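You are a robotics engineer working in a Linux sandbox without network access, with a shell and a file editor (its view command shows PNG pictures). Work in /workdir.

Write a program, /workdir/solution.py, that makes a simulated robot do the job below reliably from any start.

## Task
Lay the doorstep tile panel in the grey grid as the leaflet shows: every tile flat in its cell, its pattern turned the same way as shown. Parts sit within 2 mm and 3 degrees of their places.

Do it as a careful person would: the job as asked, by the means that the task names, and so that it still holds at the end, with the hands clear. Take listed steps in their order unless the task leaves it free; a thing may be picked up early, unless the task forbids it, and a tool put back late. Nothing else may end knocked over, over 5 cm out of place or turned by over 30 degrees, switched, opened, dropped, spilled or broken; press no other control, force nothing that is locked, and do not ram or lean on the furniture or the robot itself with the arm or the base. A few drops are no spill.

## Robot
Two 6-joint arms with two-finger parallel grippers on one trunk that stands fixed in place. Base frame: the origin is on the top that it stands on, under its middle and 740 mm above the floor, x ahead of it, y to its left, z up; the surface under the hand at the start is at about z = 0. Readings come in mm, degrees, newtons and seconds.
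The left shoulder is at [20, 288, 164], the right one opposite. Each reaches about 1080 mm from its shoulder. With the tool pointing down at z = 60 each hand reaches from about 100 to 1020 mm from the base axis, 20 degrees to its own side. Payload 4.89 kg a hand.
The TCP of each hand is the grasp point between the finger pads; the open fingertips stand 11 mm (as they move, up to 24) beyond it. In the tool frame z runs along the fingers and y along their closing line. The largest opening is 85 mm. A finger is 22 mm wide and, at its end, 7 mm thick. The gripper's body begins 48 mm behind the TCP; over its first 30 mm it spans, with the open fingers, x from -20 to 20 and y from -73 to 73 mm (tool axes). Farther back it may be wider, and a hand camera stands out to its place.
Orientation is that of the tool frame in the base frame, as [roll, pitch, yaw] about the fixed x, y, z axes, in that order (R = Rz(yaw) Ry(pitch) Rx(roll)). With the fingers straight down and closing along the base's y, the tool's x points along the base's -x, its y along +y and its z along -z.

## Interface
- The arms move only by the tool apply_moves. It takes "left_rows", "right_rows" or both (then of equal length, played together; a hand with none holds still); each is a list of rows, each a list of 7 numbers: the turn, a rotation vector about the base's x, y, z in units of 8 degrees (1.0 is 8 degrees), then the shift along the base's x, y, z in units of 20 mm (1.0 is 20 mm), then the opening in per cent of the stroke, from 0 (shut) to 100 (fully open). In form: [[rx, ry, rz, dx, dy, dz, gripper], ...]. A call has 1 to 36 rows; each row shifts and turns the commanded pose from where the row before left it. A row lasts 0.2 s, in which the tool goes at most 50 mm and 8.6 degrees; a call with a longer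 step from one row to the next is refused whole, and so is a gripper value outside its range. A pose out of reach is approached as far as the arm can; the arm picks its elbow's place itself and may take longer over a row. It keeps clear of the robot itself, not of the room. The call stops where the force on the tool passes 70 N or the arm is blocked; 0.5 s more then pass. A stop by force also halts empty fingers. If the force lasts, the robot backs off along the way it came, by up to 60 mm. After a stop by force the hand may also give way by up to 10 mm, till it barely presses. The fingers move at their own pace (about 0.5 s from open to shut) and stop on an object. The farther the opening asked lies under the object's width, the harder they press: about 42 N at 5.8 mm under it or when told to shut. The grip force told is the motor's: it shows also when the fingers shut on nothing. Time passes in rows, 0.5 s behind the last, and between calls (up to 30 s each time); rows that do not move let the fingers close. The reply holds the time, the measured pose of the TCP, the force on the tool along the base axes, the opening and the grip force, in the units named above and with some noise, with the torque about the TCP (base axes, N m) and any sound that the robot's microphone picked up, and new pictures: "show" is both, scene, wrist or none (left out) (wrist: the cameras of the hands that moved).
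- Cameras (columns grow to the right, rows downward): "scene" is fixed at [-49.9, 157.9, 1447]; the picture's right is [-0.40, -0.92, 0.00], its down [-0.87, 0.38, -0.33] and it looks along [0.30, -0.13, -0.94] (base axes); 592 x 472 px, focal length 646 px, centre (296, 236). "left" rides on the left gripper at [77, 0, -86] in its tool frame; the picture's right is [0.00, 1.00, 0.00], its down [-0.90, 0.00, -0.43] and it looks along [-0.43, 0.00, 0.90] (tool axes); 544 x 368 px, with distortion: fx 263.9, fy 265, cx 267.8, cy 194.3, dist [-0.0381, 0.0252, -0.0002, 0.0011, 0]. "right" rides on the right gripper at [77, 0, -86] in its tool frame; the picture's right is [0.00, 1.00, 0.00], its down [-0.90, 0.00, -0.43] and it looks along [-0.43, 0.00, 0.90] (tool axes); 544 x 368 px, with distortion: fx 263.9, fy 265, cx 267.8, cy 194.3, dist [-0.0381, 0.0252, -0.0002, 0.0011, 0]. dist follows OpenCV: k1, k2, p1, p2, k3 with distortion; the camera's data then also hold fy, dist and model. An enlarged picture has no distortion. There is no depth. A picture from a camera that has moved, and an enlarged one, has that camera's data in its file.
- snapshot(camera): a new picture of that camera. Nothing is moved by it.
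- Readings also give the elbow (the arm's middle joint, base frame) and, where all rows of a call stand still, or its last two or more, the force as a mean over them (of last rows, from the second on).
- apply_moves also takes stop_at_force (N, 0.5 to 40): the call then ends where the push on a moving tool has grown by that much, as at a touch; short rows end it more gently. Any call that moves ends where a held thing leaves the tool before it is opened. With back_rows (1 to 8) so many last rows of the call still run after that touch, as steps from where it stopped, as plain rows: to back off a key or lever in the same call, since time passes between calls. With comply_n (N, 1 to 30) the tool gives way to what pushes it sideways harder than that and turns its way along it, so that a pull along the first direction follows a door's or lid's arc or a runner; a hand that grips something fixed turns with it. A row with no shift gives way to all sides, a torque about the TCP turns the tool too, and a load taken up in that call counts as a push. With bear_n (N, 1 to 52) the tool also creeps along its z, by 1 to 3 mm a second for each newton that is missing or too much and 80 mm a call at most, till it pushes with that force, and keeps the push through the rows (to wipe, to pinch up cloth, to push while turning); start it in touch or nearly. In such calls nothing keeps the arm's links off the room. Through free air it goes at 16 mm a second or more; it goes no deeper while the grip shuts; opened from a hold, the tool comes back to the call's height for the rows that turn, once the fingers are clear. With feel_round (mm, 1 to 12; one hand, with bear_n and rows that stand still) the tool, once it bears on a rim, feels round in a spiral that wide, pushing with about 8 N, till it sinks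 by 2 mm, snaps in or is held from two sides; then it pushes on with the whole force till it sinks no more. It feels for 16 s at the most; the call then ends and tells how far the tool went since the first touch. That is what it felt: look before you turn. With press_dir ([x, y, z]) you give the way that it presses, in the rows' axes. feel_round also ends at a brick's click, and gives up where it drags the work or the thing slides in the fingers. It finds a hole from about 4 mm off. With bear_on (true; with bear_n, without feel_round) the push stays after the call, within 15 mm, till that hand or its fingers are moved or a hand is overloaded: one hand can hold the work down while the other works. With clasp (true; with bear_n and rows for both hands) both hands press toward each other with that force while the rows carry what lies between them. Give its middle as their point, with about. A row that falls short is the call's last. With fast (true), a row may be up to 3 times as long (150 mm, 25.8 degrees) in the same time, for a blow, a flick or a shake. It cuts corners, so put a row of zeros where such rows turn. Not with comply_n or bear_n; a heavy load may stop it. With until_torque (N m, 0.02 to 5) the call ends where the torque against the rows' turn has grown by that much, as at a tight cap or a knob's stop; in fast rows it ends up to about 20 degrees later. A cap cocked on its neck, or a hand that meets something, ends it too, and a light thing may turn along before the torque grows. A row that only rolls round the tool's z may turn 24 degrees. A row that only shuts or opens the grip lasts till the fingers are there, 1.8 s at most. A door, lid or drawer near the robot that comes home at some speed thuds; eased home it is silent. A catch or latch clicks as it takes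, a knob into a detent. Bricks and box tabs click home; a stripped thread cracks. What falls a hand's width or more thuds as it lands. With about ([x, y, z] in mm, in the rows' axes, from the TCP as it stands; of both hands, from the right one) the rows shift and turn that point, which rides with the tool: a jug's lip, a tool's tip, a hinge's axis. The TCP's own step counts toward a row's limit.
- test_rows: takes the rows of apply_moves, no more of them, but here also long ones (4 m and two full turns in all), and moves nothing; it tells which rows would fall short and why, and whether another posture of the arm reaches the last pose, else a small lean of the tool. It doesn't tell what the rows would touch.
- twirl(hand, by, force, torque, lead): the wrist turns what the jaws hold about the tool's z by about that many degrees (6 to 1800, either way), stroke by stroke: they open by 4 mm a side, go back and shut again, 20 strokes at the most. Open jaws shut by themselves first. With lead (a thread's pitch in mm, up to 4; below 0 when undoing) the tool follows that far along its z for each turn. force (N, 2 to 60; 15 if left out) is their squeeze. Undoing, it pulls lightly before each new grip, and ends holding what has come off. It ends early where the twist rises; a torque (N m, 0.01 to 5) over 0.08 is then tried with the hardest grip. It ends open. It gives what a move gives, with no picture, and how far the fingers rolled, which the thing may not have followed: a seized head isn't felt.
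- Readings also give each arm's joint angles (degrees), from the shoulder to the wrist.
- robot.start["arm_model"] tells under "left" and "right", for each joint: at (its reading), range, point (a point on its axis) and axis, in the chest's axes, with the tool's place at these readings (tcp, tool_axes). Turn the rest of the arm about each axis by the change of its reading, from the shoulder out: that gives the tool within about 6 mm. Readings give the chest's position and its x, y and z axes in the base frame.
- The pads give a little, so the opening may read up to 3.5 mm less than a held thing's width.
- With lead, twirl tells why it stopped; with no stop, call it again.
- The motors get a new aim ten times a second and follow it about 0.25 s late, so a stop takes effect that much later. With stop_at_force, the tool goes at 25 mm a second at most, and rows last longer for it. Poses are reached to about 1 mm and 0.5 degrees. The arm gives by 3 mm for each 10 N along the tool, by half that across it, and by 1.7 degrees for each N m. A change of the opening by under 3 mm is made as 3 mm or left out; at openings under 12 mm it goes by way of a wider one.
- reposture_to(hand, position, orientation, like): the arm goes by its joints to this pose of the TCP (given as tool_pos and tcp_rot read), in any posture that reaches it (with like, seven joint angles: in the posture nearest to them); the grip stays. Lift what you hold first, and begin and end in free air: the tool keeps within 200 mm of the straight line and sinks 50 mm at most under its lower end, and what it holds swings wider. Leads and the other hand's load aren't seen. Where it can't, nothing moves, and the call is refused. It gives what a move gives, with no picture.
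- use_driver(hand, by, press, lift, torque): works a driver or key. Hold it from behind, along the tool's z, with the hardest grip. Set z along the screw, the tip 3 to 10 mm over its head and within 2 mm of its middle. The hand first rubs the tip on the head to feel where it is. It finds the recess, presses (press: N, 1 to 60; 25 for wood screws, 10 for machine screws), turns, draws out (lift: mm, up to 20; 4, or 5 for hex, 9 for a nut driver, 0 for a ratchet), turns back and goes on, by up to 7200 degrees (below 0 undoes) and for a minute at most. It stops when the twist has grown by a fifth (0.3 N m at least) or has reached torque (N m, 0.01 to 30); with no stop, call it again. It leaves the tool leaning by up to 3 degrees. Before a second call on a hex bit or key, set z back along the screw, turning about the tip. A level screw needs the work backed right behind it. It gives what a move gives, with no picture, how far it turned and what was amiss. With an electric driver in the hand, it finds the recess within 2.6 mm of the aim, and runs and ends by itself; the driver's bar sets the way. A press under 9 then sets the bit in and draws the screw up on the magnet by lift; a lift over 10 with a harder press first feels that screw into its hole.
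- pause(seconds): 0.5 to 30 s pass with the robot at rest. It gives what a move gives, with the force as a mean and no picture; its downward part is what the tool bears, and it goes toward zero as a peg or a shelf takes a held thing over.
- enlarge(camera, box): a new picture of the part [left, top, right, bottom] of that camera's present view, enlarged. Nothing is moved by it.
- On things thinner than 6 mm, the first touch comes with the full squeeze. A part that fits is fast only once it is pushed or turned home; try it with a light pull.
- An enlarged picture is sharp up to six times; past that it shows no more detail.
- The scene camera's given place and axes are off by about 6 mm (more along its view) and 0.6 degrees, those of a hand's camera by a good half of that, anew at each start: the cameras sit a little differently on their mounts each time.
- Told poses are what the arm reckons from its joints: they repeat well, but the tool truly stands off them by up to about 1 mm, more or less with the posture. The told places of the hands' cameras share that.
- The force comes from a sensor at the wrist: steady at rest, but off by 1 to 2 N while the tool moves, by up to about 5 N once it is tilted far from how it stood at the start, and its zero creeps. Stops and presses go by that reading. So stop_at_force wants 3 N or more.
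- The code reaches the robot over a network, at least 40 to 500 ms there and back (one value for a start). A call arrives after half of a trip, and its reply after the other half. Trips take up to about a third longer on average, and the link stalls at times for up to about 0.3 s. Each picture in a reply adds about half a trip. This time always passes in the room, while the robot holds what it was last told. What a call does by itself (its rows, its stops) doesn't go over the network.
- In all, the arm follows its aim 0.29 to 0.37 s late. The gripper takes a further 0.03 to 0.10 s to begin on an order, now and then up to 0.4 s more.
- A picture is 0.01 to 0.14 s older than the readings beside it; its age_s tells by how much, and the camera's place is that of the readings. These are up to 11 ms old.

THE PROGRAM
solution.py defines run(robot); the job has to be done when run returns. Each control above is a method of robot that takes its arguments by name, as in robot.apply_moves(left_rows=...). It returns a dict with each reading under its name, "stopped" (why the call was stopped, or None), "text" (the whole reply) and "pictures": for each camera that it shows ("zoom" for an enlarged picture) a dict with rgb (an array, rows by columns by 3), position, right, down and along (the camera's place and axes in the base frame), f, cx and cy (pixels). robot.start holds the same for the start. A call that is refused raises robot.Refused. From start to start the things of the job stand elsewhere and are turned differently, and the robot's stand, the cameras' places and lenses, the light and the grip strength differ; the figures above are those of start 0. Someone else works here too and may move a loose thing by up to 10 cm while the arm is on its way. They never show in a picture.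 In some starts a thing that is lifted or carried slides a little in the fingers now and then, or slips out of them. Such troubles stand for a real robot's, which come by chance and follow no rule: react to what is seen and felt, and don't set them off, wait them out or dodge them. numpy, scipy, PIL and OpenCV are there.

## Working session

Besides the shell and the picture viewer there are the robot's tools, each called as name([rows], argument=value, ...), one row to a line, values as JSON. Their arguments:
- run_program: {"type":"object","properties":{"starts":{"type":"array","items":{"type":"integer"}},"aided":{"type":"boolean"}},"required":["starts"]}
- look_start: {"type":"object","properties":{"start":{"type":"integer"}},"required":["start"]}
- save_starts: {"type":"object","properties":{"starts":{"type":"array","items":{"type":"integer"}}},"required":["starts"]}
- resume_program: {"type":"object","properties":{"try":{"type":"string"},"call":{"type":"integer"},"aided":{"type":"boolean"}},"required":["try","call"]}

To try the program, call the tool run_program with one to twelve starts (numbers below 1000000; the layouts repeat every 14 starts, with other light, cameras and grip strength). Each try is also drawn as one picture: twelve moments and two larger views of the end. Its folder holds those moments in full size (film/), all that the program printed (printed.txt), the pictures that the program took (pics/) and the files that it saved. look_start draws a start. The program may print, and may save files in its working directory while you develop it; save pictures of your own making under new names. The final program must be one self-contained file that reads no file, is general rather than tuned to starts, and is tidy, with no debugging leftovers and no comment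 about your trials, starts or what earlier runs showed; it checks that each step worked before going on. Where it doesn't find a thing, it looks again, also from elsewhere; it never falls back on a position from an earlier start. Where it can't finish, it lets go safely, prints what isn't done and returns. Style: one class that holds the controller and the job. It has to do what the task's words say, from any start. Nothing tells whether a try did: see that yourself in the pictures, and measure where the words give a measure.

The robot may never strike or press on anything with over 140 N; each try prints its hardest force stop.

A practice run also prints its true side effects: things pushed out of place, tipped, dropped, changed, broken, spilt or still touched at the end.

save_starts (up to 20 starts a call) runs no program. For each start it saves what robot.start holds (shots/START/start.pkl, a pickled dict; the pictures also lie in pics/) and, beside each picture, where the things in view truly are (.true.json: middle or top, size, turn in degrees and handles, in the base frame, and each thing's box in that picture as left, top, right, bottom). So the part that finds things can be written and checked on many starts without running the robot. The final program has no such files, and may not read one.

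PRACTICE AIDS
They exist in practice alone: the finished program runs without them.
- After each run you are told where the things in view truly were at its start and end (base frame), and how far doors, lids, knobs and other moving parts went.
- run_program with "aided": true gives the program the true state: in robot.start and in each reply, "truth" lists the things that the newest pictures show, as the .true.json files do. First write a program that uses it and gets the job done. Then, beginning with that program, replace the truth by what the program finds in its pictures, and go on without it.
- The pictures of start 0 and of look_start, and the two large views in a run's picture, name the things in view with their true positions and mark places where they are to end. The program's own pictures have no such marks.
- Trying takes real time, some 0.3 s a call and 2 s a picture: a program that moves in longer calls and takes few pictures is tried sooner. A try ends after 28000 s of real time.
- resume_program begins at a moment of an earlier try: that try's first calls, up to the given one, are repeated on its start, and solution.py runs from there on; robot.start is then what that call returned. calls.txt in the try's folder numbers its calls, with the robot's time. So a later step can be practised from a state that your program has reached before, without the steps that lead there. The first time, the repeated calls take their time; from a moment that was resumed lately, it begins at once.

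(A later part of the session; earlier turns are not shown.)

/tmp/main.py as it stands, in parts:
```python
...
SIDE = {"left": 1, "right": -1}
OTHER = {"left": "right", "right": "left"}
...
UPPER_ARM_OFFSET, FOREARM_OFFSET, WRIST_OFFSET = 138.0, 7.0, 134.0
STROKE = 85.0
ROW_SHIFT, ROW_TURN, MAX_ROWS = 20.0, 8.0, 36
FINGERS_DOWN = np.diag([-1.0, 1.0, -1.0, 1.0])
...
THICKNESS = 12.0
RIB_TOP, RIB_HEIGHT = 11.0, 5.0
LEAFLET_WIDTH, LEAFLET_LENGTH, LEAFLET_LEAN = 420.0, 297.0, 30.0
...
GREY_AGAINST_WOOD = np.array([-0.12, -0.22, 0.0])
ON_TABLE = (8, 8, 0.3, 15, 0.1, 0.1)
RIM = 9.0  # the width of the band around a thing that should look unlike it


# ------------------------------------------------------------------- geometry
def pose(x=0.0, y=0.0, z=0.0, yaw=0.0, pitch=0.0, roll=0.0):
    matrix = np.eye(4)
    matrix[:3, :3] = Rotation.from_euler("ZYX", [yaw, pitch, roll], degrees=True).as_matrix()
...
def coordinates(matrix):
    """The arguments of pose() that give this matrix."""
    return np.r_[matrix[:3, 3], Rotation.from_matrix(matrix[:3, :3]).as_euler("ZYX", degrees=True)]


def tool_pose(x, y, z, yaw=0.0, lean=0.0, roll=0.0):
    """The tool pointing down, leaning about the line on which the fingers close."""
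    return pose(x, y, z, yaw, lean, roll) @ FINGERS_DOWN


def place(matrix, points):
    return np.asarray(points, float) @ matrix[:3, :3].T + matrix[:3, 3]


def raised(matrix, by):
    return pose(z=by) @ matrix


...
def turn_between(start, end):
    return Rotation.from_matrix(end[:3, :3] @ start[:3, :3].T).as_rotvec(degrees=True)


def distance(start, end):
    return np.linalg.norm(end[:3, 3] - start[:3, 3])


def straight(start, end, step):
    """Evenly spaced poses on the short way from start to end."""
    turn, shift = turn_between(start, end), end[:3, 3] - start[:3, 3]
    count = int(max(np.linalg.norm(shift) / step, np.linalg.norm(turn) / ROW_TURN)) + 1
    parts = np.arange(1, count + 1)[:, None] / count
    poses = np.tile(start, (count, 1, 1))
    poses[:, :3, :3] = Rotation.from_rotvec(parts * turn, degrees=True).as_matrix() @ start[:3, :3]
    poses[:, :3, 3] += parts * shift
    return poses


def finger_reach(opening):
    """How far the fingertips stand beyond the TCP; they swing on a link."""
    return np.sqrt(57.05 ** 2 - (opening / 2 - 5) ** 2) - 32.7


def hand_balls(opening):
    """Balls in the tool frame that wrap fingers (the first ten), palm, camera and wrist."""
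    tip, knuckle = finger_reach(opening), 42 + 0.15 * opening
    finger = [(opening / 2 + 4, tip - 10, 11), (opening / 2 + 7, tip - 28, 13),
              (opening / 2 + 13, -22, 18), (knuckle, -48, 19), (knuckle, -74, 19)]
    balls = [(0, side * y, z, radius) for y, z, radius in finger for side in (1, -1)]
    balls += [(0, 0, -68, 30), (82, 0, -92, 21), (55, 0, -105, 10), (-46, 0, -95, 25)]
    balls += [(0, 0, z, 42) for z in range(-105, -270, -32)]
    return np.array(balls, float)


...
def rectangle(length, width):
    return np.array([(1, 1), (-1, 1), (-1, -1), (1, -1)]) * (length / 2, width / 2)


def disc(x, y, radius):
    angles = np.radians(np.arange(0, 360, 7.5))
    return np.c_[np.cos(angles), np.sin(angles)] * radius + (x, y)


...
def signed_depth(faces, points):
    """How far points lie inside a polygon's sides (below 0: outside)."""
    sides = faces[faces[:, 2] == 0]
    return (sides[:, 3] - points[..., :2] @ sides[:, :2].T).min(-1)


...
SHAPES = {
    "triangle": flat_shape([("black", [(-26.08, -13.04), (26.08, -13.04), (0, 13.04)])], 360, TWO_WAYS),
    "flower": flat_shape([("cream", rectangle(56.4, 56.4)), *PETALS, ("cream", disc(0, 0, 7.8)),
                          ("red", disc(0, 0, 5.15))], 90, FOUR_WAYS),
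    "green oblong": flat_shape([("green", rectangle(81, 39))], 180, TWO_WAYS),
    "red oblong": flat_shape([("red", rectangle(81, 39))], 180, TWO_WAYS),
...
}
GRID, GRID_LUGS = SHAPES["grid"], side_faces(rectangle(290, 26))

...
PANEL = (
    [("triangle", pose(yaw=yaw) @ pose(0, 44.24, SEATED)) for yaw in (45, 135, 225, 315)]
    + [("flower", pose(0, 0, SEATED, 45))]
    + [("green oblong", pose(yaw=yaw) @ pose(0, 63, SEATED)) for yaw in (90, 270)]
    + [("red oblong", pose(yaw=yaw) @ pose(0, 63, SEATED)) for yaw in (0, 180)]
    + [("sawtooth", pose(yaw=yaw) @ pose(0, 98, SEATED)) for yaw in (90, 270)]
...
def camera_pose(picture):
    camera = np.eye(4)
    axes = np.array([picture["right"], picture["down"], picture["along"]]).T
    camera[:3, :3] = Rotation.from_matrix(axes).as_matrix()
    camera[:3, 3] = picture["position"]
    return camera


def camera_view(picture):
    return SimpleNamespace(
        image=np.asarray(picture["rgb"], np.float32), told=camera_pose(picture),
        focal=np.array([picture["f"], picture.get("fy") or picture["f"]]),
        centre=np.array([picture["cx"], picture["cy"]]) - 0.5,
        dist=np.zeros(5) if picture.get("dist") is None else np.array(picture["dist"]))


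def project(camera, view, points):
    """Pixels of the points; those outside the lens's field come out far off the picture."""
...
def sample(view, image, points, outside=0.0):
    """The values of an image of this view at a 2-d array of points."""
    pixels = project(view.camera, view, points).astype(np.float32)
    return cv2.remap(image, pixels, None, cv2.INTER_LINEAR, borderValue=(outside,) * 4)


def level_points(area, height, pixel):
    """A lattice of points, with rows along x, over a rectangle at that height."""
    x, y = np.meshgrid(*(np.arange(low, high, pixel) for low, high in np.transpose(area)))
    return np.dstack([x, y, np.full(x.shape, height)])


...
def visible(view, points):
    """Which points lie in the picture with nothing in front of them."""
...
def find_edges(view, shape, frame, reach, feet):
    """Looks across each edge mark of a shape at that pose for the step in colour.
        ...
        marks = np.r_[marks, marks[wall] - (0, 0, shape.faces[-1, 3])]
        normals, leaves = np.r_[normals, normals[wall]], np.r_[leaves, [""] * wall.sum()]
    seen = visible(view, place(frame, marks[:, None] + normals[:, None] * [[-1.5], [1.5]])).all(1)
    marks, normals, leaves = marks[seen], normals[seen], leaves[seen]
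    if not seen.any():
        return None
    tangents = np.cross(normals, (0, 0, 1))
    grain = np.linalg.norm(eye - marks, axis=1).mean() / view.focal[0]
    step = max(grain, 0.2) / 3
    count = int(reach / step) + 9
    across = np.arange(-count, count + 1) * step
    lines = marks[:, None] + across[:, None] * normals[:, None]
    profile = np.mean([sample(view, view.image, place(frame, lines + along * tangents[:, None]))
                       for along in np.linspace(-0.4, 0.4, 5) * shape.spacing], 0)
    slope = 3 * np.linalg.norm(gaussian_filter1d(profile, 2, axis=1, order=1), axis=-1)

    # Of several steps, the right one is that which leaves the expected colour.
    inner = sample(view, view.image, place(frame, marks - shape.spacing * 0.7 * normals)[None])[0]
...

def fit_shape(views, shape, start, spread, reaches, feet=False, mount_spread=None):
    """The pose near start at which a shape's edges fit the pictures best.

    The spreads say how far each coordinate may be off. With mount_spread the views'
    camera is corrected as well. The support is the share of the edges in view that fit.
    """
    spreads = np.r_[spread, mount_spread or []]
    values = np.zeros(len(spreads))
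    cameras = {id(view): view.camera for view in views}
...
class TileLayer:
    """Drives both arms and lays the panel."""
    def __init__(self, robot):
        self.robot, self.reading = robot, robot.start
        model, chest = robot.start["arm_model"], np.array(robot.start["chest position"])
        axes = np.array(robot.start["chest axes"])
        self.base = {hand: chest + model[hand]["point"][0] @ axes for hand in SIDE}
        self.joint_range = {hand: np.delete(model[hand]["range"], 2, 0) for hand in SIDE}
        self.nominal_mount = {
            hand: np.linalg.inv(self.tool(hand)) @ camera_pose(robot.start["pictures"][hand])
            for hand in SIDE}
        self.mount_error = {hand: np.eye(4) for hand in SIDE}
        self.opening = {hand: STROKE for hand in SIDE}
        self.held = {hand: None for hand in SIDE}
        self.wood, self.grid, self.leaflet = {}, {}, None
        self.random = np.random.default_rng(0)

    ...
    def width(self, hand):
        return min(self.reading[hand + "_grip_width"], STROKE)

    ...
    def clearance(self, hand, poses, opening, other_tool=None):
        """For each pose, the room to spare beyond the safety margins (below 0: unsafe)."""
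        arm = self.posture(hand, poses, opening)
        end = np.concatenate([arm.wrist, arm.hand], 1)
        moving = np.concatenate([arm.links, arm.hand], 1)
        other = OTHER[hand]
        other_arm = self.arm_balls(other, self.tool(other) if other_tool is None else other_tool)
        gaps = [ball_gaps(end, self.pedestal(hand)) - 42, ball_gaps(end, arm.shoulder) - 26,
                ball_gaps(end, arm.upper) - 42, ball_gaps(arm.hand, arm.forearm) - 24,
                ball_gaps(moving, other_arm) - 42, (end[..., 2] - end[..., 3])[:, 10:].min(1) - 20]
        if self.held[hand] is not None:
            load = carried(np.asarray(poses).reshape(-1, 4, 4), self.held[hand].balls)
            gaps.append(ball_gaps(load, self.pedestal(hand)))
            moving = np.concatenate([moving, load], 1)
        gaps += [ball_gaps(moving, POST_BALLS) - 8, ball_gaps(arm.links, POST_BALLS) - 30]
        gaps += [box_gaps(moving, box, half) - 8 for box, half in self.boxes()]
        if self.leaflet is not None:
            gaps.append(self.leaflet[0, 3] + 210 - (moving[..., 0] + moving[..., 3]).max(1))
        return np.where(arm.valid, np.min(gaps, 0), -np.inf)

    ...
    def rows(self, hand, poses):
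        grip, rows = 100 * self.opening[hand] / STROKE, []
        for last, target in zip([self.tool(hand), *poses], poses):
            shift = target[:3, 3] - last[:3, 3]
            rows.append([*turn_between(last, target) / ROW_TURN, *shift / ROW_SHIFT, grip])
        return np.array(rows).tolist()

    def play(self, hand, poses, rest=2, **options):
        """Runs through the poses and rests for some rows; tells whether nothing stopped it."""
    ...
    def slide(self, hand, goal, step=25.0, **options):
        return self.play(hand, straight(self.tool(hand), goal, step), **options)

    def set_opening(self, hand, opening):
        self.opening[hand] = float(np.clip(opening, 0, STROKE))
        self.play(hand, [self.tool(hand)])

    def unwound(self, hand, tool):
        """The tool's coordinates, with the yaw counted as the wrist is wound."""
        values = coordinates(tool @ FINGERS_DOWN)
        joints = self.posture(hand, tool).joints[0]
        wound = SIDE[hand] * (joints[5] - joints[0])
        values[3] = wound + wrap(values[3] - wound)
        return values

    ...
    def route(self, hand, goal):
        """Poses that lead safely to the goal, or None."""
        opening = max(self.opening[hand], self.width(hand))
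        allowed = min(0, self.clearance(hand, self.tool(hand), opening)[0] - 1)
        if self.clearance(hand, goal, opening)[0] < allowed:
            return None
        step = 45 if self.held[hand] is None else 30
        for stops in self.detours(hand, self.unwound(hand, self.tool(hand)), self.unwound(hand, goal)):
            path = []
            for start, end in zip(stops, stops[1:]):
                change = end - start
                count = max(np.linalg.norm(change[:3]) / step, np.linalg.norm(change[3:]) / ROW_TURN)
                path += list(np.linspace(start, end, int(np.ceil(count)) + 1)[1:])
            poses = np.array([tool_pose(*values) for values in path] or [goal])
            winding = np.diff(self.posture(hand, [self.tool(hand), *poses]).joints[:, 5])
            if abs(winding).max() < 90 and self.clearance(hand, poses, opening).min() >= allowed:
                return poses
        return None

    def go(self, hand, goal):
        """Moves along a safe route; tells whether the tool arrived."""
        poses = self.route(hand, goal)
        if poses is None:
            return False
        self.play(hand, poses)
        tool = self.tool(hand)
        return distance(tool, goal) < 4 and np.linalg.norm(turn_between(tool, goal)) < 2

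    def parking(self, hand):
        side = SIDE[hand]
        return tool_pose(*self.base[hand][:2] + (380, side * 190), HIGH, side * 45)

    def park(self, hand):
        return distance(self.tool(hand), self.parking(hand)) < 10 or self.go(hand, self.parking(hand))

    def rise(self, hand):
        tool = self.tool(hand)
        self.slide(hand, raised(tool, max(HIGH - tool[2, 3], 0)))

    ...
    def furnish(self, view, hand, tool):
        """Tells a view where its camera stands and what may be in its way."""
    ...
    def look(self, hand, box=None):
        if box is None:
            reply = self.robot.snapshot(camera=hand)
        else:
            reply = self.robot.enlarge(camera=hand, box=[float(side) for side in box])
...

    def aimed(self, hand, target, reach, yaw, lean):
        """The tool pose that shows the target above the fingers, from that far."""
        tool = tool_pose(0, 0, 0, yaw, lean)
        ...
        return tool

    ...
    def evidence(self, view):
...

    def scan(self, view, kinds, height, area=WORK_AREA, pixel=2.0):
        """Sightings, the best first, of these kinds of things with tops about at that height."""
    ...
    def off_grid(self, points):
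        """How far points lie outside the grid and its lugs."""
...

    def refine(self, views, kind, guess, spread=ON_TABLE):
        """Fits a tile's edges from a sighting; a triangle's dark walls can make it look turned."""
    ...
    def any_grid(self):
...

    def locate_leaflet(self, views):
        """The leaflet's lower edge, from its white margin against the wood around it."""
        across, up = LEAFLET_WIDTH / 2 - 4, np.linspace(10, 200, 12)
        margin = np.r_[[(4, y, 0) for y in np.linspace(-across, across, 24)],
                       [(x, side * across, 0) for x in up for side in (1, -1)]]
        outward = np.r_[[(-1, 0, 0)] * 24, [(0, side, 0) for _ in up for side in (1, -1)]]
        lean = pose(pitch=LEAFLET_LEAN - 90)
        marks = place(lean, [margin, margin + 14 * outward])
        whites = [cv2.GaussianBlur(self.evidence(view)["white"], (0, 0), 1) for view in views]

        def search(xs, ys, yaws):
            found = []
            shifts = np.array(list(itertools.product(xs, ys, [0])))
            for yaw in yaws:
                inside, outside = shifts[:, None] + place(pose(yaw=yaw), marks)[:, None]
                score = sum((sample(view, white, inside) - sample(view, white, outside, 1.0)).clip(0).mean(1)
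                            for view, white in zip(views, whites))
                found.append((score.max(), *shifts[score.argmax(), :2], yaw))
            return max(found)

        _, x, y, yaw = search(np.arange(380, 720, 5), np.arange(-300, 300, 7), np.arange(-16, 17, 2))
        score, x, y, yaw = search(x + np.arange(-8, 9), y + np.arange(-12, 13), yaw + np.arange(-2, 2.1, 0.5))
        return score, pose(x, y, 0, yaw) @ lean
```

```bash
cd /workdir && python3 - <<'E'
s=open('/workdir/dev/b_vision.py').read()
a=s.index('def fit_shape')
s=s[:a]+'''def fit_shape(views, shape, start, spread, reaches, feet=False, mount_spread=(), hints=None):
    """The pose near start at which a shape's edges fit the pictures best.

    The spreads say how far each coordinate may be off. With mount_spread the views' camera
    is corrected as well, and hints say where each view shows the shape before that.
    The support is the share of the edges in view that fit.
    """
    spreads = np.r_[spread, mount_spread]
    values = np.zeros(len(spreads))
    cameras = {id(view): view.camera for view in views}

    def misses(values):
        frame, mount = start @ pose(*values[:6]), pose(*values[6:])
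        return np.concatenate([
            ((project(cameras[id(edge.view)] @ mount, edge.view, place(frame, edge.marks))
              - edge.pixels) * edge.across).sum(1) for edge in edges])

    def costs(values):
        miss = misses(values)
        return np.r_[weights * miss / np.hypot(1, miss / outlying) / 0.15, values / spreads]

    for reach in reaches:
        frames = hints or [start @ pose(*values[:6])] * len(views)
        edges = [find_edges(view, shape, frame, reach, feet) for view, frame in zip(views, frames)]
        edges = [edge for edge in edges if edge]
        if not edges:
            return SimpleNamespace(pose=start, mount=np.eye(4), support=0.0, shown=0.0)
        weights = np.concatenate([edge.weight for edge in edges])
        outlying, hints = 20 if hints else reach / 2.5, None
        values = least_squares(costs, values, x_scale=spreads.clip(max=1), max_nfev=12).x
        for view in views:
            view.camera = cameras[id(view)] @ pose(*values[6:])
    tolerance = np.concatenate([edge.found * (0.3 + 0.5 * edge.grain) for edge in edges])
    return SimpleNamespace(
        pose=start @ pose(*values[:6]), mount=pose(*values[6:]),
        support=np.mean(abs(misses(values)) < tolerance),
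        shown=max((edge.marks[:, 2] == 0).sum() for edge in edges) / len(shape.points))

'''
s=s.replace("    step = max(grain, 0.2) / 3\n","    step, reach = max(grain, 0.2) / 3, max(reach, 1.5 * grain)\n")
open('/workdir/dev/b_vision.py','w').write(s)

s=open('/workdir/dev/c_robot.py').read()
s=s.replace("[:, 10:].min(1) - 20]","[:, 10:].min(1) - 14]")
s=s.replace('''        self.nominal_mount = {
            hand: np.linalg.inv(self.tool(hand)) @ camera_pose(robot.start["pictures"][hand])
            for hand in SIDE}
''','''        self.lens = {hand: camera_view(robot.start["pictures"][hand]) for hand in SIDE}
        self.nominal_mount = {hand: np.linalg.inv(self.tool(hand)) @ self.lens[hand].told for hand in SIDE}
''')
s=s.replace("        self.random = ","        self.loose, self.laid = [], set()\n        self.random = ")
s=s.replace('''            if abs(winding).max() < 90 and self.clearance(hand, poses, opening).min() >= allowed:
                return poses
        return None
''','''            if abs(winding).max() < 90 and self.clearance(hand, poses, opening).min() >= allowed:
                if self.in_reach(hand, poses):
                    return poses
                refusals += 1
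                if refusals == 4:
                    break
        return None

    def in_reach(self, hand, poses):
        """Whether the robot's own guard lets the tool through these poses."""
        poses = poses[::-1][::len(poses) // MAX_ROWS + 1][::-1]
        try:
            reply = self.robot.test_rows(**{hand + "_rows": self.rows(hand, poses)})
        except self.robot.Refused:
            return False
        return "fall short" not in reply["text"]
''').replace("        step = 45 if self.held[hand] is None else 30\n","        step, refusals = 45 if self.held[hand] is None else 30, 0\n")
s=s.replace('''        self.play(hand, poses)
        tool = self.tool(hand)
        return distance(tool, goal) < 4 and np.linalg.norm(turn_between(tool, goal)) < 2
''','''        self.play(hand, poses)
        return close(self.tool(hand), goal, 4, 2)
''')
s+='''
    def look_closely(self, hand, kind, frame, margin):
        """An enlarged picture of the place where a tile should be."""
        view = self.furnish(self.imagined(hand, self.tool(hand)), hand, self.tool(hand))
        corners = np.r_[SHAPES[kind].corners, SHAPES[kind].corners - (0, 0, THICKNESS)]
        pixels = project(view.camera, view, place(frame, corners))
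        size = np.array(view.image.shape[1::-1])
        border = margin * view.focal[0] / distance(view.camera, frame)
        half = ((np.ptp(pixels, axis=0) / 2 + border) / size).max() * size
        if half[0] > 0.4 * size[0]:
            return self.look(hand)
        middle = np.clip((pixels.min(0) + pixels.max(0)) / 2, half, size - half)
        return self.look(hand, [*np.floor(middle - half).clip(0), *np.floor(middle + half)])

    def imagined(self, hand, tool):
        return SimpleNamespace(**{**vars(self.lens[hand]), "told": tool @ self.nominal_mount[hand]})

    def peer(self, hand, target, reach, radius, chance=0.0):
        """Moves the camera to where it sees most around the target; tells whether it could."""
        spots = np.r_[disc(*target[:2], radius)[::2], disc(*target[:2], radius / 2)[::2]]
        spots = np.c_[spots, np.full(len(spots), target[2])]
        here, options = self.unwound(hand, self.tool(hand)), []
        self.park(OTHER[hand])
        for yaw, lean in itertools.product(range(0, 360, 30), (-10, 5, 20)):
            tool = self.aimed(hand, np.asarray(target, float), reach, yaw, lean)
            if self.clearance(hand, tool, self.opening[hand])[0] > 0:
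                share = visible(self.furnish(self.imagined(hand, tool), hand, tool), spots).mean()
                effort = abs(self.unwound(hand, tool)[3] - here[3]) / 4000 + abs(lean - 15) / 1000
                options.append((share - effort + chance * self.random.random(), tool))
        options.sort(key=lambda option: -option[0])
        return any(self.go(hand, tool) for _, tool in options[:6])
'''
s=s.replace('''    def look_closely(self, hand, kind, frame, margin):
        """An enlarged picture of the place where a tile should be."""
        view = self.furnish(self.imagined(hand, self.tool(hand)), hand, self.tool(hand))
''','''    def look_closely(self, hand, kind, frame, margin):
        """An enlarged picture of the place where a tile should be."""
        view = self.imagined(hand, self.tool(hand))
''').replace('''        return SimpleNamespace(**{**vars(self.lens[hand]), "told": tool @ self.nominal_mount[hand]})
''','''        """The view that the camera would have with the tool at that pose."""
        view = SimpleNamespace(**{**vars(self.lens[hand]), "told": tool @ self.nominal_mount[hand]})
        return self.furnish(view, hand, tool)
''').replace("visible(self.furnish(self.imagined(hand, tool), hand, tool), spots)","visible(self.imagined(hand, tool), spots)")
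open('/workdir/dev/c_robot.py','w').write(s)

s=open('/workdir/dev/a_head.py').read()
s=s.replace('''def straight(''','''def close(start, end, shift, turn):
    return distance(start, end) < shift and np.linalg.norm(turn_between(start, end)) < turn


def straight(''')
s=s.replace('''def hand_balls(''','''def fingertip_height(tool, opening):
    """The height of the fingertips' lowest corner."""
    corners = np.c_[rectangle(FINGER_WIDTH, opening + 14), np.full(4, finger_reach(opening))]
    return place(tool, corners)[:, 2].min()


def hand_balls(''')
s=s.replace("STROKE = 85.0\n","STROKE, FINGER_WIDTH = 85.0, 22.0\n")
s=s.replace("ON_TABLE = (8, 8, 0.3, 15, 0.1, 0.1)\n","")
s=s.replace('''

# ------------------------------------------------------------------- geometry''','''
# How far each coordinate of pose() may be off when a fit begins.
ON_TABLE = (8, 8, 0.3, 15, 0.1, 0.1)
ANYHOW = (8, 8, 6, 15, 8, 8)
IN_HAND = (3, 3, 0.3, 3, 2, 0.5)
MOUNT_SPREAD = (4, 4, 4, 0.4, 0.4, 0.4)

# -------------------------------------------------------------------- the job
SURVEY_SPOTS = [(360, 110), (420, 420), (170, 540), (100, 180)]  # and their mirror images
LOOK_BACK = 65.0  # this far back along the fingers, the camera has a tile in mid-picture
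FINGER_ROOM = 14.0  # the opening beyond a tile's width
SQUEEZE = 10.0  # the opening asked under a tile's width
SHALLOW_GRIP, DEEP_GRIP = 4.0, 10.5  # how far the fingertips reach down a tile's sides
CARRY_HEIGHT = 28.0  # of a tile's underside: over laid tiles, yet too low to tumble
LEANS = (0, 15, 30, -15, 45, -30, 55)


# ------------------------------------------------------------------- geometry''')
open('/workdir/dev/a_head.py','w').write(s)

s=open('/workdir/dev/d_see.py').read()
a=s.index('    def locate_leaflet')
s=s[:a]+'''    def find_leaflet(self, view):
        """Locates the leaflet's lower edge by its white margin against the wood around it."""
        across, up = LEAFLET_WIDTH / 2 - 4, np.linspace(10, 200, 12)
        margin = np.r_[[(4, y, 0) for y in np.linspace(-across, across, 24)],
                       [(x, side * across, 0) for x in up for side in (1, -1)]]
        outward = np.r_[[(-1, 0, 0)] * 24, [(0, side, 0) for _ in up for side in (1, -1)]]
        lean = pose(pitch=LEAFLET_LEAN - 90)
        marks = place(lean, [margin, margin + 12 * outward])
        white = cv2.GaussianBlur(self.evidence(view)["white"], (0, 0), 1)

        def search(xs, ys, yaws):
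            shifts, found = np.array(list(itertools.product(xs, ys, [0]))), []
            for yaw in yaws:
                inside, outside = shifts[:, None] + place(pose(yaw=yaw), marks)[:, None]
                score = (sample(view, white, inside) - sample(view, white, outside, 1.0)).clip(0).mean(1)
                found.append((score.max(), *shifts[score.argmax(), :2], yaw))
            return max(found)

        _, x, y, yaw = search(np.arange(380, 720, 5), np.arange(-300, 300, 7), np.arange(-16, 17, 2))
        score, x, y, yaw = search(x + np.arange(-8, 9), y + np.arange(-12, 13), yaw + np.arange(-2, 2.1, 0.5))
        if score > 0.6:
            self.leaflet = pose(x, y, 0, yaw) @ lean
        return score > 0.6

    def remember(self, sightings):
        """Adds sightings to the loose tiles; of two at one place the better one stays."""
        seats = [SimpleNamespace(kind=PANEL[index][0], pose=self.any_grid() @ PANEL[index][1])
                 for index in self.laid]
        kept = []
        for tile in sorted(self.loose + sightings, key=lambda tile: -tile.score):
            if not any(overlap(tile, other) for other in kept + seats):
                kept.append(tile)
        self.loose = kept

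    def survey(self, hand, spot, chance=0.0):
        """Looks for tiles around a spot on the table."""
        if self.peer(hand, (*spot, 0), 450, 200, chance):
            self.remember(self.scan(self.look(hand), TILES, THICKNESS))

    def calibrate(self, hand):
        """Measures the grid, and how the camera sits on the hand, from several sides."""
        views, hints, grid = [], [], self.any_grid()
        for yaw, lean in ((0, 0), (90, 10), (0, 30), (-90, 10), (45, -10), (-45, -10), (135, 20)):
            tool = self.aimed(hand, grid[:3, 3], 240, SIDE[hand] * yaw, lean)
            if len(views) < 4 and self.go(hand, tool):
                view = self.look(hand)
                for sighting in self.scan(view, ["grid"], RIB_TOP - 3, around(grid, 200), 3.0)[:1]:
                    views.append(view)
                    hints.append(raised(nearest_turn(sighting.pose, grid, 180), 3))
        if len(views) < 3:
            return False
        rough = fit_shape(views, GRID, grid, (20, 20, 2, 3, 0.1, 0.1), (4, 4, 2.5, 1.5),
                          mount_spread=MOUNT_SPREAD, hints=hints)
        crest = self.feel_frame(hand, rough.pose) if rough.support > 0.6 else None
        if crest is None:
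            return False
        fine = fit_shape(views, GRID, raised(rough.pose, crest - rough.pose[2, 3]),
                         (2, 2, 0.01, 1, 0.05, 0.05), (2, 1.2, 1), mount_spread=MOUNT_SPREAD)
        self.grid[hand] = fine.pose
        self.mount_error[hand] = self.mount_error[hand] @ rough.mount @ fine.mount
        return fine.support > 0.6

    def feel_frame(self, hand, grid):
        """The height of the grid's frame, felt with the fingertips on one of its long bars."""
        for side, yaw in itertools.product((1, -1), (90, -90)):
            touch = grid @ tool_pose(0, side * 83, finger_reach(STROKE), yaw)
            if self.clearance(hand, touch, STROKE)[0] > 0 and self.go(hand, raised(touch, 25)):
                height = self.touch_down(hand, touch)
                self.slide(hand, raised(self.tool(hand), 40))
                if height is not None and abs(height - grid[2, 3]) < 4:
                    return height
        return None
'''
open('/workdir/dev/d_see.py','w').write(s)
s=open('/workdir/dev/a_head.py').read()
s=s.replace('''GRID, GRID_LUGS''','''TILES = [kind for kind in SHAPES if kind != "grid"]
GRID, GRID_LUGS''')
s+='''
def around(frame, reach):
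    return frame[:2, 3] + [[-reach], [reach]]


def same_looks(frame, period):
    return [frame @ pose(yaw=yaw) for yaw in range(0, 360, period)]


def nearest_turn(frame, like, period):
    return min(same_looks(frame, period), key=lambda turned: np.linalg.norm(turn_between(turned, like)))


def depth_in(tile, points):
    return signed_depth(SHAPES[tile.kind].faces, place(np.linalg.inv(tile.pose), points))


def overlap(tile, other):
    return max(depth_in(tile, other.pose[:3, 3]), depth_in(other, tile.pose[:3, 3])) > -6


def corner_shifts(kind, frame, goal):
    return place(frame, SHAPES[kind].corners) - place(goal, SHAPES[kind].corners)

'''
open('/workdir/dev/a_head.py','w').write(s)
E
cat > dev/e_job.py <<'E'

    # ----------------------------------------------------------- handling
    def touch_down(self, hand, goal, beyond=4.0):
        """Lowers the tool, at the end slowly, till it touches; gives the fingertips' height."""
        slow = raised(goal, 4)
        poses = [*straight(self.tool(hand), slow, 5), *straight(slow, raised(goal, -beyond), 1)]
        if self.play(hand, poses, stop_at_force=4):
            return None
        return fingertip_height(self.tool(hand), self.width(hand))

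    def settle(self, hand, goal, good):
        """The arm lands a little differently each time: bobs up and down till it lands well."""
        for attempt in range(25):
            tool = self.tool(hand)
            turned_well, placed_well = good(tool, 1 + attempt / 12)
            if turned_well and placed_well:
                return
            aim, lifted = tool.copy(), raised(tool, 2)
            aim[:3, 3] += 0.7 * (goal - tool)[:3, 3]
            if not turned_well:
                aim[:3, :3] = goal[:3, :3]
                lifted = lifted @ pose(yaw=0.7 * (-1) ** attempt, pitch=0.5)
            self.play(hand, [lifted, *straight(raised(aim, 2), aim, 0.7)])

    def grasp_pose(self, tile, grip, lean):
        """The tool pose whose open fingertips straddle a tile down to its underside."""
        opening = SHAPES[tile.kind].width + FINGER_ROOM
        tool = tool_pose(0, 0, 0, grip, lean) @ pose(np.sign(lean) * 6, 0, 5 - finger_reach(opening))
        return tile.pose @ raised(tool, -THICKNESS - fingertip_height(tool, opening))

    def finger_room(self, tile, tool, opening):
        """How far the fingertips stay from the grid and from the other loose tiles."""
        tip = finger_reach(opening)
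        points = place(tool, list(itertools.product(
            (-11, 0, 11), np.outer((1, -1), opening / 2 + np.array([0, 9])).ravel(), tip - np.arange(0, 30, 6))))
        points = points[points[:, 2] < THICKNESS + 2]
        gaps = [-depth_in(other, points).max() for other in self.loose if other is not tile]
        return min([self.off_grid(points).min(), *gaps]) if len(points) else np.inf

    def seat_poses(self, hand, kind, cell, in_hand):
        """The safe tool poses that put a tile, held in that way, into a cell."""
        tools = [seat @ np.linalg.inv(in_hand) for seat in same_looks(self.grid[hand] @ cell, SHAPES[kind].period)]
        room = self.clearance(hand, tools, SHAPES[kind].width + FINGER_ROOM, self.parking(OTHER[hand]))
        return [tool for tool, spare in zip(tools, room) if spare > 0]

    def can_grasp(self, hand, tile, tool):
        opening = SHAPES[tile.kind].width + FINGER_ROOM
        stops = [tool, raised(tool, 25), tool @ pose(z=-LOOK_BACK)]
        return (self.clearance(hand, stops, opening, self.parking(OTHER[hand])).min() > 0
                and self.finger_room(tile, tool, opening) > 1.5)

    def plan_grasps(self, tile, cell):
        """The ways to grasp a tile, the easiest first; only upright ones serve to lay it."""
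        plans = []
        for hand, grip, lean in itertools.product(self.grid, SHAPES[tile.kind].grips, LEANS):
            tool = self.grasp_pose(tile, grip, lean)
            if not self.can_grasp(hand, tile, tool):
                continue
            stops = [self.tool(hand), tool]
            if lean == 0:
                stops += self.seat_poses(hand, tile.kind, cell, np.linalg.inv(tool) @ tile.pose)[:1]
                if len(stops) < 3:
                    continue
            ways = np.abs(np.diff([self.unwound(hand, stop) for stop in stops], axis=0)).sum(0)
            effort = ways[:2].sum() + 2 * ways[3] + 400 * LEANS.index(lean) + 2000 * (lean != 0)
            effort += 0 if self.parked(OTHER[hand]) else 500
            plans.append(SimpleNamespace(hand=hand, grip=grip, lean=lean, tool=tool, effort=effort))
        return sorted(plans, key=lambda plan: plan.effort)

    def examine(self, hand, tile):
        """Measures a tile anew, or drops it from the list and notes what else is in view."""
        self.loose = [other for other in self.loose if other is not tile]
        view = self.look_closely(hand, tile.kind, tile.pose, 25)
        area = around(tile.pose, SHAPES[tile.kind].radius + 45)
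        for sighting in self.scan(view, [tile.kind], tile.pose[2, 3], area, 1.5)[:2]:
            fit = self.refine([view], tile.kind, sighting.pose)
            if fit.support > 0.65 and fit.shown > 0.6:
                tile.pose, tile.score = nearest_turn(fit.pose, tile.pose, SHAPES[tile.kind].period), 1.0
                self.loose = [other for other in self.loose if not overlap(tile, other)] + [tile]
                return True
        self.remember(self.scan(self.look(hand), [tile.kind], THICKNESS))
        return False

    def holding(self, hand):
        return abs(self.width(hand) - SHAPES[self.held[hand].kind].width + 1) < 3.5

    def let_go(self, hand):
        """Opens the fingers and draws them back."""
        self.set_opening(hand, SHAPES[self.held[hand].kind].width + 8)
        self.held[hand] = None
        tool = raised(self.tool(hand), 20)
        self.play(hand, [*straight(self.tool(hand), tool, 7), *straight(tool, tool @ pose(z=20 - LOOK_BACK), 25)])

    def pick(self, tile, plan):
        """Takes a tile from the table; tells whether it is in the hand."""
        hand, shape = plan.hand, SHAPES[tile.kind]
        self.opening[hand] = shape.width + FINGER_ROOM
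        if not self.go(hand, plan.tool @ pose(z=-LOOK_BACK)) or not self.examine(hand, tile):
            return False
        tool = self.grasp_pose(tile, plan.grip, plan.lean)
        if not close(tool, plan.tool, 20, 20) or not self.can_grasp(hand, tile, tool):
            return False
        self.slide(hand, raised(tool, 20), rest=0)
        table = self.touch_down(hand, tool)
        if table is None or abs(table - tile.pose[2, 3] + THICKNESS) > 4:
            self.slide(hand, raised(self.tool(hand), 30))
            return False
        depth = DEEP_GRIP if plan.lean else SHALLOW_GRIP
        tool = raised(tool, table + THICKNESS - depth - fingertip_height(tool, shape.width))
        self.slide(hand, tool)
        self.settle(hand, tool, lambda now, slack: (True, abs(now[2, 3] - tool[2, 3]) < 0.3 * slack))
        self.set_opening(hand, shape.width - SQUEEZE)
        in_hand = np.linalg.inv(self.tool(hand)) @ raised(tile.pose, table + THICKNESS - tile.pose[2, 3])
        spine = np.outer(np.linspace(-1, 1, 7), ((shape.length - shape.width) / 2, 0, 0))
        balls = np.c_[place(in_hand, spine), np.full(len(spine), 0.7 * shape.width)]
        self.held[hand] = SimpleNamespace(kind=tile.kind, in_hand=in_hand, balls=balls)
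        if self.holding(hand):
            self.slide(hand, raised(self.tool(hand), CARRY_HEIGHT), 7)
        if not self.holding(hand):
            self.let_go(hand)
            return False
        self.loose = [other for other in self.loose if other is not tile]
        return True

    def measure_held(self, hand):
        """Measures how the tile sits in the fingers; tells whether it could."""
        held = self.held[hand]
        expected = self.tool(hand) @ held.in_hand
        view = self.look_closely(hand, held.kind, expected, 8)
        fit = fit_shape([view], SHAPES[held.kind], expected, IN_HAND, (3, 2, 1.2, 0.7), feet=True)
        held.in_hand = np.linalg.inv(view.tool) @ fit.pose
        return fit.support > 0.65

    def insert(self, hand, cell):
        """Lowers the held tile into the mouth of its cell; tells whether it went in."""
        held = self.held[hand]
        here = self.unwound(hand, self.tool(hand))[3]
        tools = sorted(self.seat_poses(hand, held.kind, cell, held.in_hand),
                       key=lambda tool: abs(self.unwound(hand, tool)[3] - here))
        over = CARRY_HEIGHT - RIB_TOP + RIB_HEIGHT
        if not any(self.holding(hand) and self.go(hand, raised(tool, over)) for tool in tools):
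            return False
        seat = nearest_turn(self.grid[hand] @ cell, self.tool(hand) @ held.in_hand, SHAPES[held.kind].period)
        if not self.holding(hand) or not self.measure_held(hand):
            return False
        tool = seat @ np.linalg.inv(held.in_hand)
        mouth = raised(tool, RIB_HEIGHT + 2.5)
        self.slide(hand, raised(tool, over - 5), rest=0)
        if not self.slide(hand, mouth, 2, stop_at_force=4):
            return False

        def good(now, slack):
            shifts = corner_shifts(held.kind, now @ held.in_hand, seat)
            mean = shifts.mean(0)
            return (np.abs(shifts - mean).max() < 0.22 * slack, np.hypot(*mean[:2]) < 0.3 * slack)

        self.settle(hand, mouth, good)
        self.slide(hand, raised(self.tool(hand), tool[2, 3] - 1 - self.tool(hand)[2, 3]), 0.5, stop_at_force=4)
        return self.holding(hand) and self.tool(hand)[2, 3] - tool[2, 3] < RIB_HEIGHT - 0.4

    def inspect(self, hand, kind, cell):
        """The fit of the tile at a cell, with how far it lies off its seat."""
        seat = self.grid[hand] @ cell
        view = self.look_closely(hand, kind, seat, 12)
        fit = fit_shape([view], SHAPES[kind], seat, ANYHOW, (3, 2, 1.2, 0.7))
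        shifts = corner_shifts(kind, fit.pose, seat)
        fit.aside, fit.above = np.hypot(*shifts[:, :2].T).max(), np.abs(shifts[:, 2]).max()
        return fit

    def stage(self, hand):
        """Sets the held tile down where an upright hand can take it."""
        held = self.held[hand]
        shape, now = SHAPES[held.kind], self.tool(hand) @ held.in_hand
        level = pose(yaw=coordinates(now)[3], z=THICKNESS)
        spots = level_points([(130, -500), (470, 500)], 0, 20).reshape(-1, 3)
        options = [(np.linalg.norm(spot - now[:3, 3]) + abs(turn), pose(*spot, turn) @ level)
                   for spot in spots[self.off_grid(spots) > 40] for turn in (0, 45, -45, 90, -90)]
        for _, frame in sorted(options, key=lambda option: option[0]):
            tile = SimpleNamespace(kind=held.kind, pose=frame, score=1.0)
            rim, tool = place(frame, shape.points), frame @ np.linalg.inv(held.in_hand)
            if min([self.off_grid(rim).min()] + [-depth_in(other, rim).max() for other in self.loose]) < 25:
                continue
            upright = [self.grasp_pose(tile, grip, 0) for grip in shape.grips]
            if (self.clearance(hand, upright, STROKE) > 5).sum() < 1 or not self.can_grasp(hand, tile, tool):
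                continue
            if self.go(hand, raised(tool, CARRY_HEIGHT)):
                self.touch_down(hand, tool)
                self.loose.append(tile)
                self.let_go(hand)
                return True
            if not self.holding(hand):
                break
        self.let_go(hand)
        return False

    # ------------------------------------------------------------ the job
    def prepare(self):
        """Finds leaflet, grid and tiles, and calibrates both cameras."""
        for hand in SIDE:
            self.rise(hand)
        for hand in SIDE:
            self.park(hand)
        for hand, y, lean in (("left", 0, -5), ("right", -80, 5), ("left", 80, 5)):
            self.park(OTHER[hand])
            if self.go(hand, self.aimed(hand, np.array([540.0, y, 40]), 480, 0, lean)):
                if self.find_leaflet(self.look(hand)):
                    break
        for hand, side in SIDE.items():
            self.peer(hand, (SURVEY_SPOTS[0][0], side * SURVEY_SPOTS[0][1], 0), 450, 200)
            view = self.look(hand)
            if not self.grid:
                self.grid[hand] = raised(self.scan(view, ["grid"], RIB_TOP - 3, pixel=4.0)[0].pose, 3)
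            self.calibrate(hand)
            view.camera = view.told @ self.mount_error[hand]
            self.remember(self.scan(view, TILES, THICKNESS))
            for x, y in SURVEY_SPOTS[1:]:
                self.survey(hand, (x, side * y))

    def lay(self, index):
        kind, cell = PANEL[index]
        for attempt in range(4):
            tiles = [tile for tile in self.loose if tile.kind == kind]
            needed = sum(other == kind for number, (other, _) in enumerate(PANEL) if number not in self.laid)
            tiles = sorted(tiles, key=lambda tile: -tile.score)[:needed]
            options = [(plan, tile) for tile in tiles for plan in self.plan_grasps(tile, cell)[:1]]
            if not options:
                return False
            plan, tile = min(options, key=lambda option: option[0].effort)
            self.park(OTHER[plan.hand])
            if not self.pick(tile, plan):
                continue
            if plan.lean:
                self.stage(plan.hand)
                continue
            self.insert(plan.hand, cell)
            self.let_go(plan.hand)
            self.inspect(plan.hand, kind, cell)
            self.laid.add(index)
            return True
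        return False

    def run(self):
        self.prepare()
        for index in range(len(PANEL)):
            self.lay(index)
        for hand in SIDE:
            self.park(hand)


def run(robot):
    TileLayer(robot).run()
E
python3 - <<'E'
s=open('/workdir/dev/c_robot.py').read()
s=s.replace('''    def park(self, hand):
        return distance(self.tool(hand), self.parking(hand)) < 10 or self.go(hand, self.parking(hand))
''','''    def parked(self, hand):
        return close(self.tool(hand), self.parking(hand), 10, 5)

    def park(self, hand):
        return self.parked(hand) or self.go(hand, self.parking(hand))
''')
open('/workdir/dev/c_robot.py','w').write(s)
E
cat > dev/tail.py <<'E'

# ======================= development tail =======================
import pickle as _pk, time as _tm, traceback as _tb
np.set_printoptions(precision=2,suppress=True,linewidth=200)
_LOG=open('log.txt','w');_FITS=[];_T=[None];_depth=[0];_N=[0]
def _say(*a):
    print('%4d %6.1f'%(_N[0],_T[0].reading['time_s']),' '*_depth[0],*a,file=_LOG,flush=True)
def _fmt(x):
    if isinstance(x,np.ndarray) and x.shape==(4,4):
        return str(coordinates(x@FINGERS_DOWN if x[2,2]<0 else x))
    if isinstance(x,SimpleNamespace):
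        if hasattr(x,'image'): return 'view'
        return '{'+' '.join(f'{k}={_fmt(v)}' for k,v in vars(x).items() if k not in('balls','mount'))+'}'
    if isinstance(x,(float,np.floating)): return '%.2f'%x
    if isinstance(x,(list,tuple)): return '['+', '.join(_fmt(v) for v in x[:4])+']'
    if callable(x): return ''
    return str(x)
def _wrap(name):
    f=getattr(TileLayer,name,None)
    if f is None: return
    def g(self,*a,**k):
        _say(name,*[_fmt(x) for x in a]);_depth[0]+=1;t=_tm.time()
        try: r=f(self,*a,**k)
        finally: _depth[0]-=1
        h=[x for x in a if isinstance(x,str) and x in SIDE] or [x.hand for x in a if hasattr(x,'hand')]
        _say('=',name,_fmt(r),*([_fmt(self.tool(h[0])),'w',self.width(h[0]),self.reading[h[0]+'_force']] if h else []),'(%.0fs)'%(_tm.time()-t))
        return r
    setattr(TileLayer,name,g)
for _n in 'prepare calibrate find_leaflet feel_frame survey lay pick examine touch_down settle measure_held insert inspect stage drag let_go search check_panel nudge locate'.split(): _wrap(_n)
_go=TileLayer.go
def _go2(self,hand,goal):
    r=_go(self,hand,goal)
    if not r:_say('GO FAILED',hand,_fmt(goal),_fmt(self.tool(hand)),self.reading['stopped'],self.clearance(hand,goal,self.opening[hand]))
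    return r
TileLayer.go=_go2
_fit=fit_shape
def fit_shape(views,shape,start,spread,*a,**k):
    r=_fit(views,shape,start,spread,*a,**k);kind=[n for n in SHAPES if SHAPES[n] is shape][0]
    _say('fit',kind,'#%d'%len(_FITS),'sup %.2f shown %.2f'%(r.support,r.shown),_fmt(r.pose),'d',coordinates(np.linalg.inv(start)@r.pose))
    _FITS.append(([v.n for v in views],kind,start,r.pose,r.support,[v.camera for v in views]));return r
_VIEWS=[];_look=TileLayer.look
def _look2(self,hand,box=None):
    v=_look(self,hand,box);v.n=len(_VIEWS);_VIEWS.append(SimpleNamespace(**{**vars(v),'image':v.image.astype(np.uint8),'truth':self.robot.last.get('truth')}));_say('look v%d'%v.n);return v
TileLayer.look=_look2
class _W:
    def __init__(s,r): s.r=r;s.start=r.start;s.Refused=r.Refused;s.last={}
    def __getattr__(s,n):
        def g(**k):
            r=getattr(s.r,n)(**k);_N[0]+=1;s.last=r
            if n=='test_rows' and 'fall short' in r['text']:_say('TEST',r['text'][:200])
            if n=='apply_moves' and r['stopped'] and ('stop_at_force' not in k or 'touch' not in r['stopped']):_say('STOP',r['stopped'][:200])
            return r
        return g
def run(robot):
    t=TileLayer(_W(robot));_T[0]=t
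    try: _main(t)
    except Exception: _say(_tb.format_exc());raise
    finally:
        _pk.dump((_VIEWS,_FITS,{k:v for k,v in vars(t).items() if k!='robot'}),open('out.pkl','wb'))
def _main(t): t.run()
E
cat > dev/build.sh <<'E'
cd /workdir/dev; cat a_head.py b_vision.py c_robot.py d_see.py e_job.py > /tmp/main.py
if [ "$1" = final ]; then cp /tmp/main.py ../solution.py; else cat /tmp/main.py tail.py $1 > ../solution.py; fi
python3 -m py_compile ../solution.py; rm -rf ../__pycache__
E
sh dev/build.sh
```

```text
(no output)
```

run_program(starts=[19], aided=true)

```text
start 19: the program ran to its end; ended at 691 s after 397 calls; force stops 0; side effects: none; picture: runs/009_start19/film.png
truly, at the start (base frame, mm): flower tile middle [328.0, -203.0, 6.0], turned -3.0 degrees; black triangle tile middle [324.0, 248.0, 6.0], turned -132.0 degrees; black triangle tile middle [457.0, 288.0, 6.0], turned 40.0 degrees; black triangle tile middle [238.0, -245.0, 6.0], turned 71.0 degrees; black triangle tile middle [315.0, -109.0, 6.0], turned -146.0 degrees; red oblong tile middle [350.0, 499.0, 6.0], turned 82.0 degrees; green oblong tile middle [464.0, -56.0, 6.0], turned 39.0 degrees; red oblong tile middle [108.0, 91.0, 6.0], turned -13.0 degrees; green oblong tile middle [479.0, 54.0, 6.0], turned -31.0 degrees; blue fan tile middle [390.0, 294.0, 6.0], turned 83.0 degrees; blue fan tile middle [405.0, -165.0, 6.0], turned -146.0 degrees; blue fan tile middle [395.0, 218.0, 6.0], turned 161.0 degrees; sawtooth border tile middle [333.0, -355.0, 6.0], turned 94.0 degrees; sawtooth border tile middle [288.0, 362.0, 6.0], turned 78.0 degrees; leaflet middle [643.0, 23.0, 133.0], turned -89.0 degrees
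truly, at the end (base frame, mm): flower tile middle [320.0, 40.0, 12.0], turned -45.0 degrees; black triangle tile middle [299.0, -6.0, 15.0], turned -142.0 degrees; black triangle tile middle [343.0, 18.0, 12.0], turned -90.0 degrees; black triangle tile middle [343.0, 63.0, 12.0], turned 0.0 degrees; black triangle tile middle [315.0, -109.0, 6.0], turned -146.0 degrees; green oblong tile middle [320.0, 103.0, 12.0], turned 0.0 degrees; red oblong tile middle [383.0, 40.0, 12.0], turned -90.0 degrees; green oblong tile middle [311.0, -52.0, 17.0], turned 3.0 degrees; blue fan tile middle [383.0, 102.0, 12.0], turned 0.0 degrees; blue fan tile middle [346.0, 63.0, 24.0], turned -1.0 degrees; blue fan tile middle [383.0, -23.0, 12.0], turned -90.0 degrees; sawtooth border tile middle [321.0, -87.0, 16.0], turned -82.0 degrees; sawtooth border tile middle [320.0, 138.0, 12.0], turned 90.0 degrees
```

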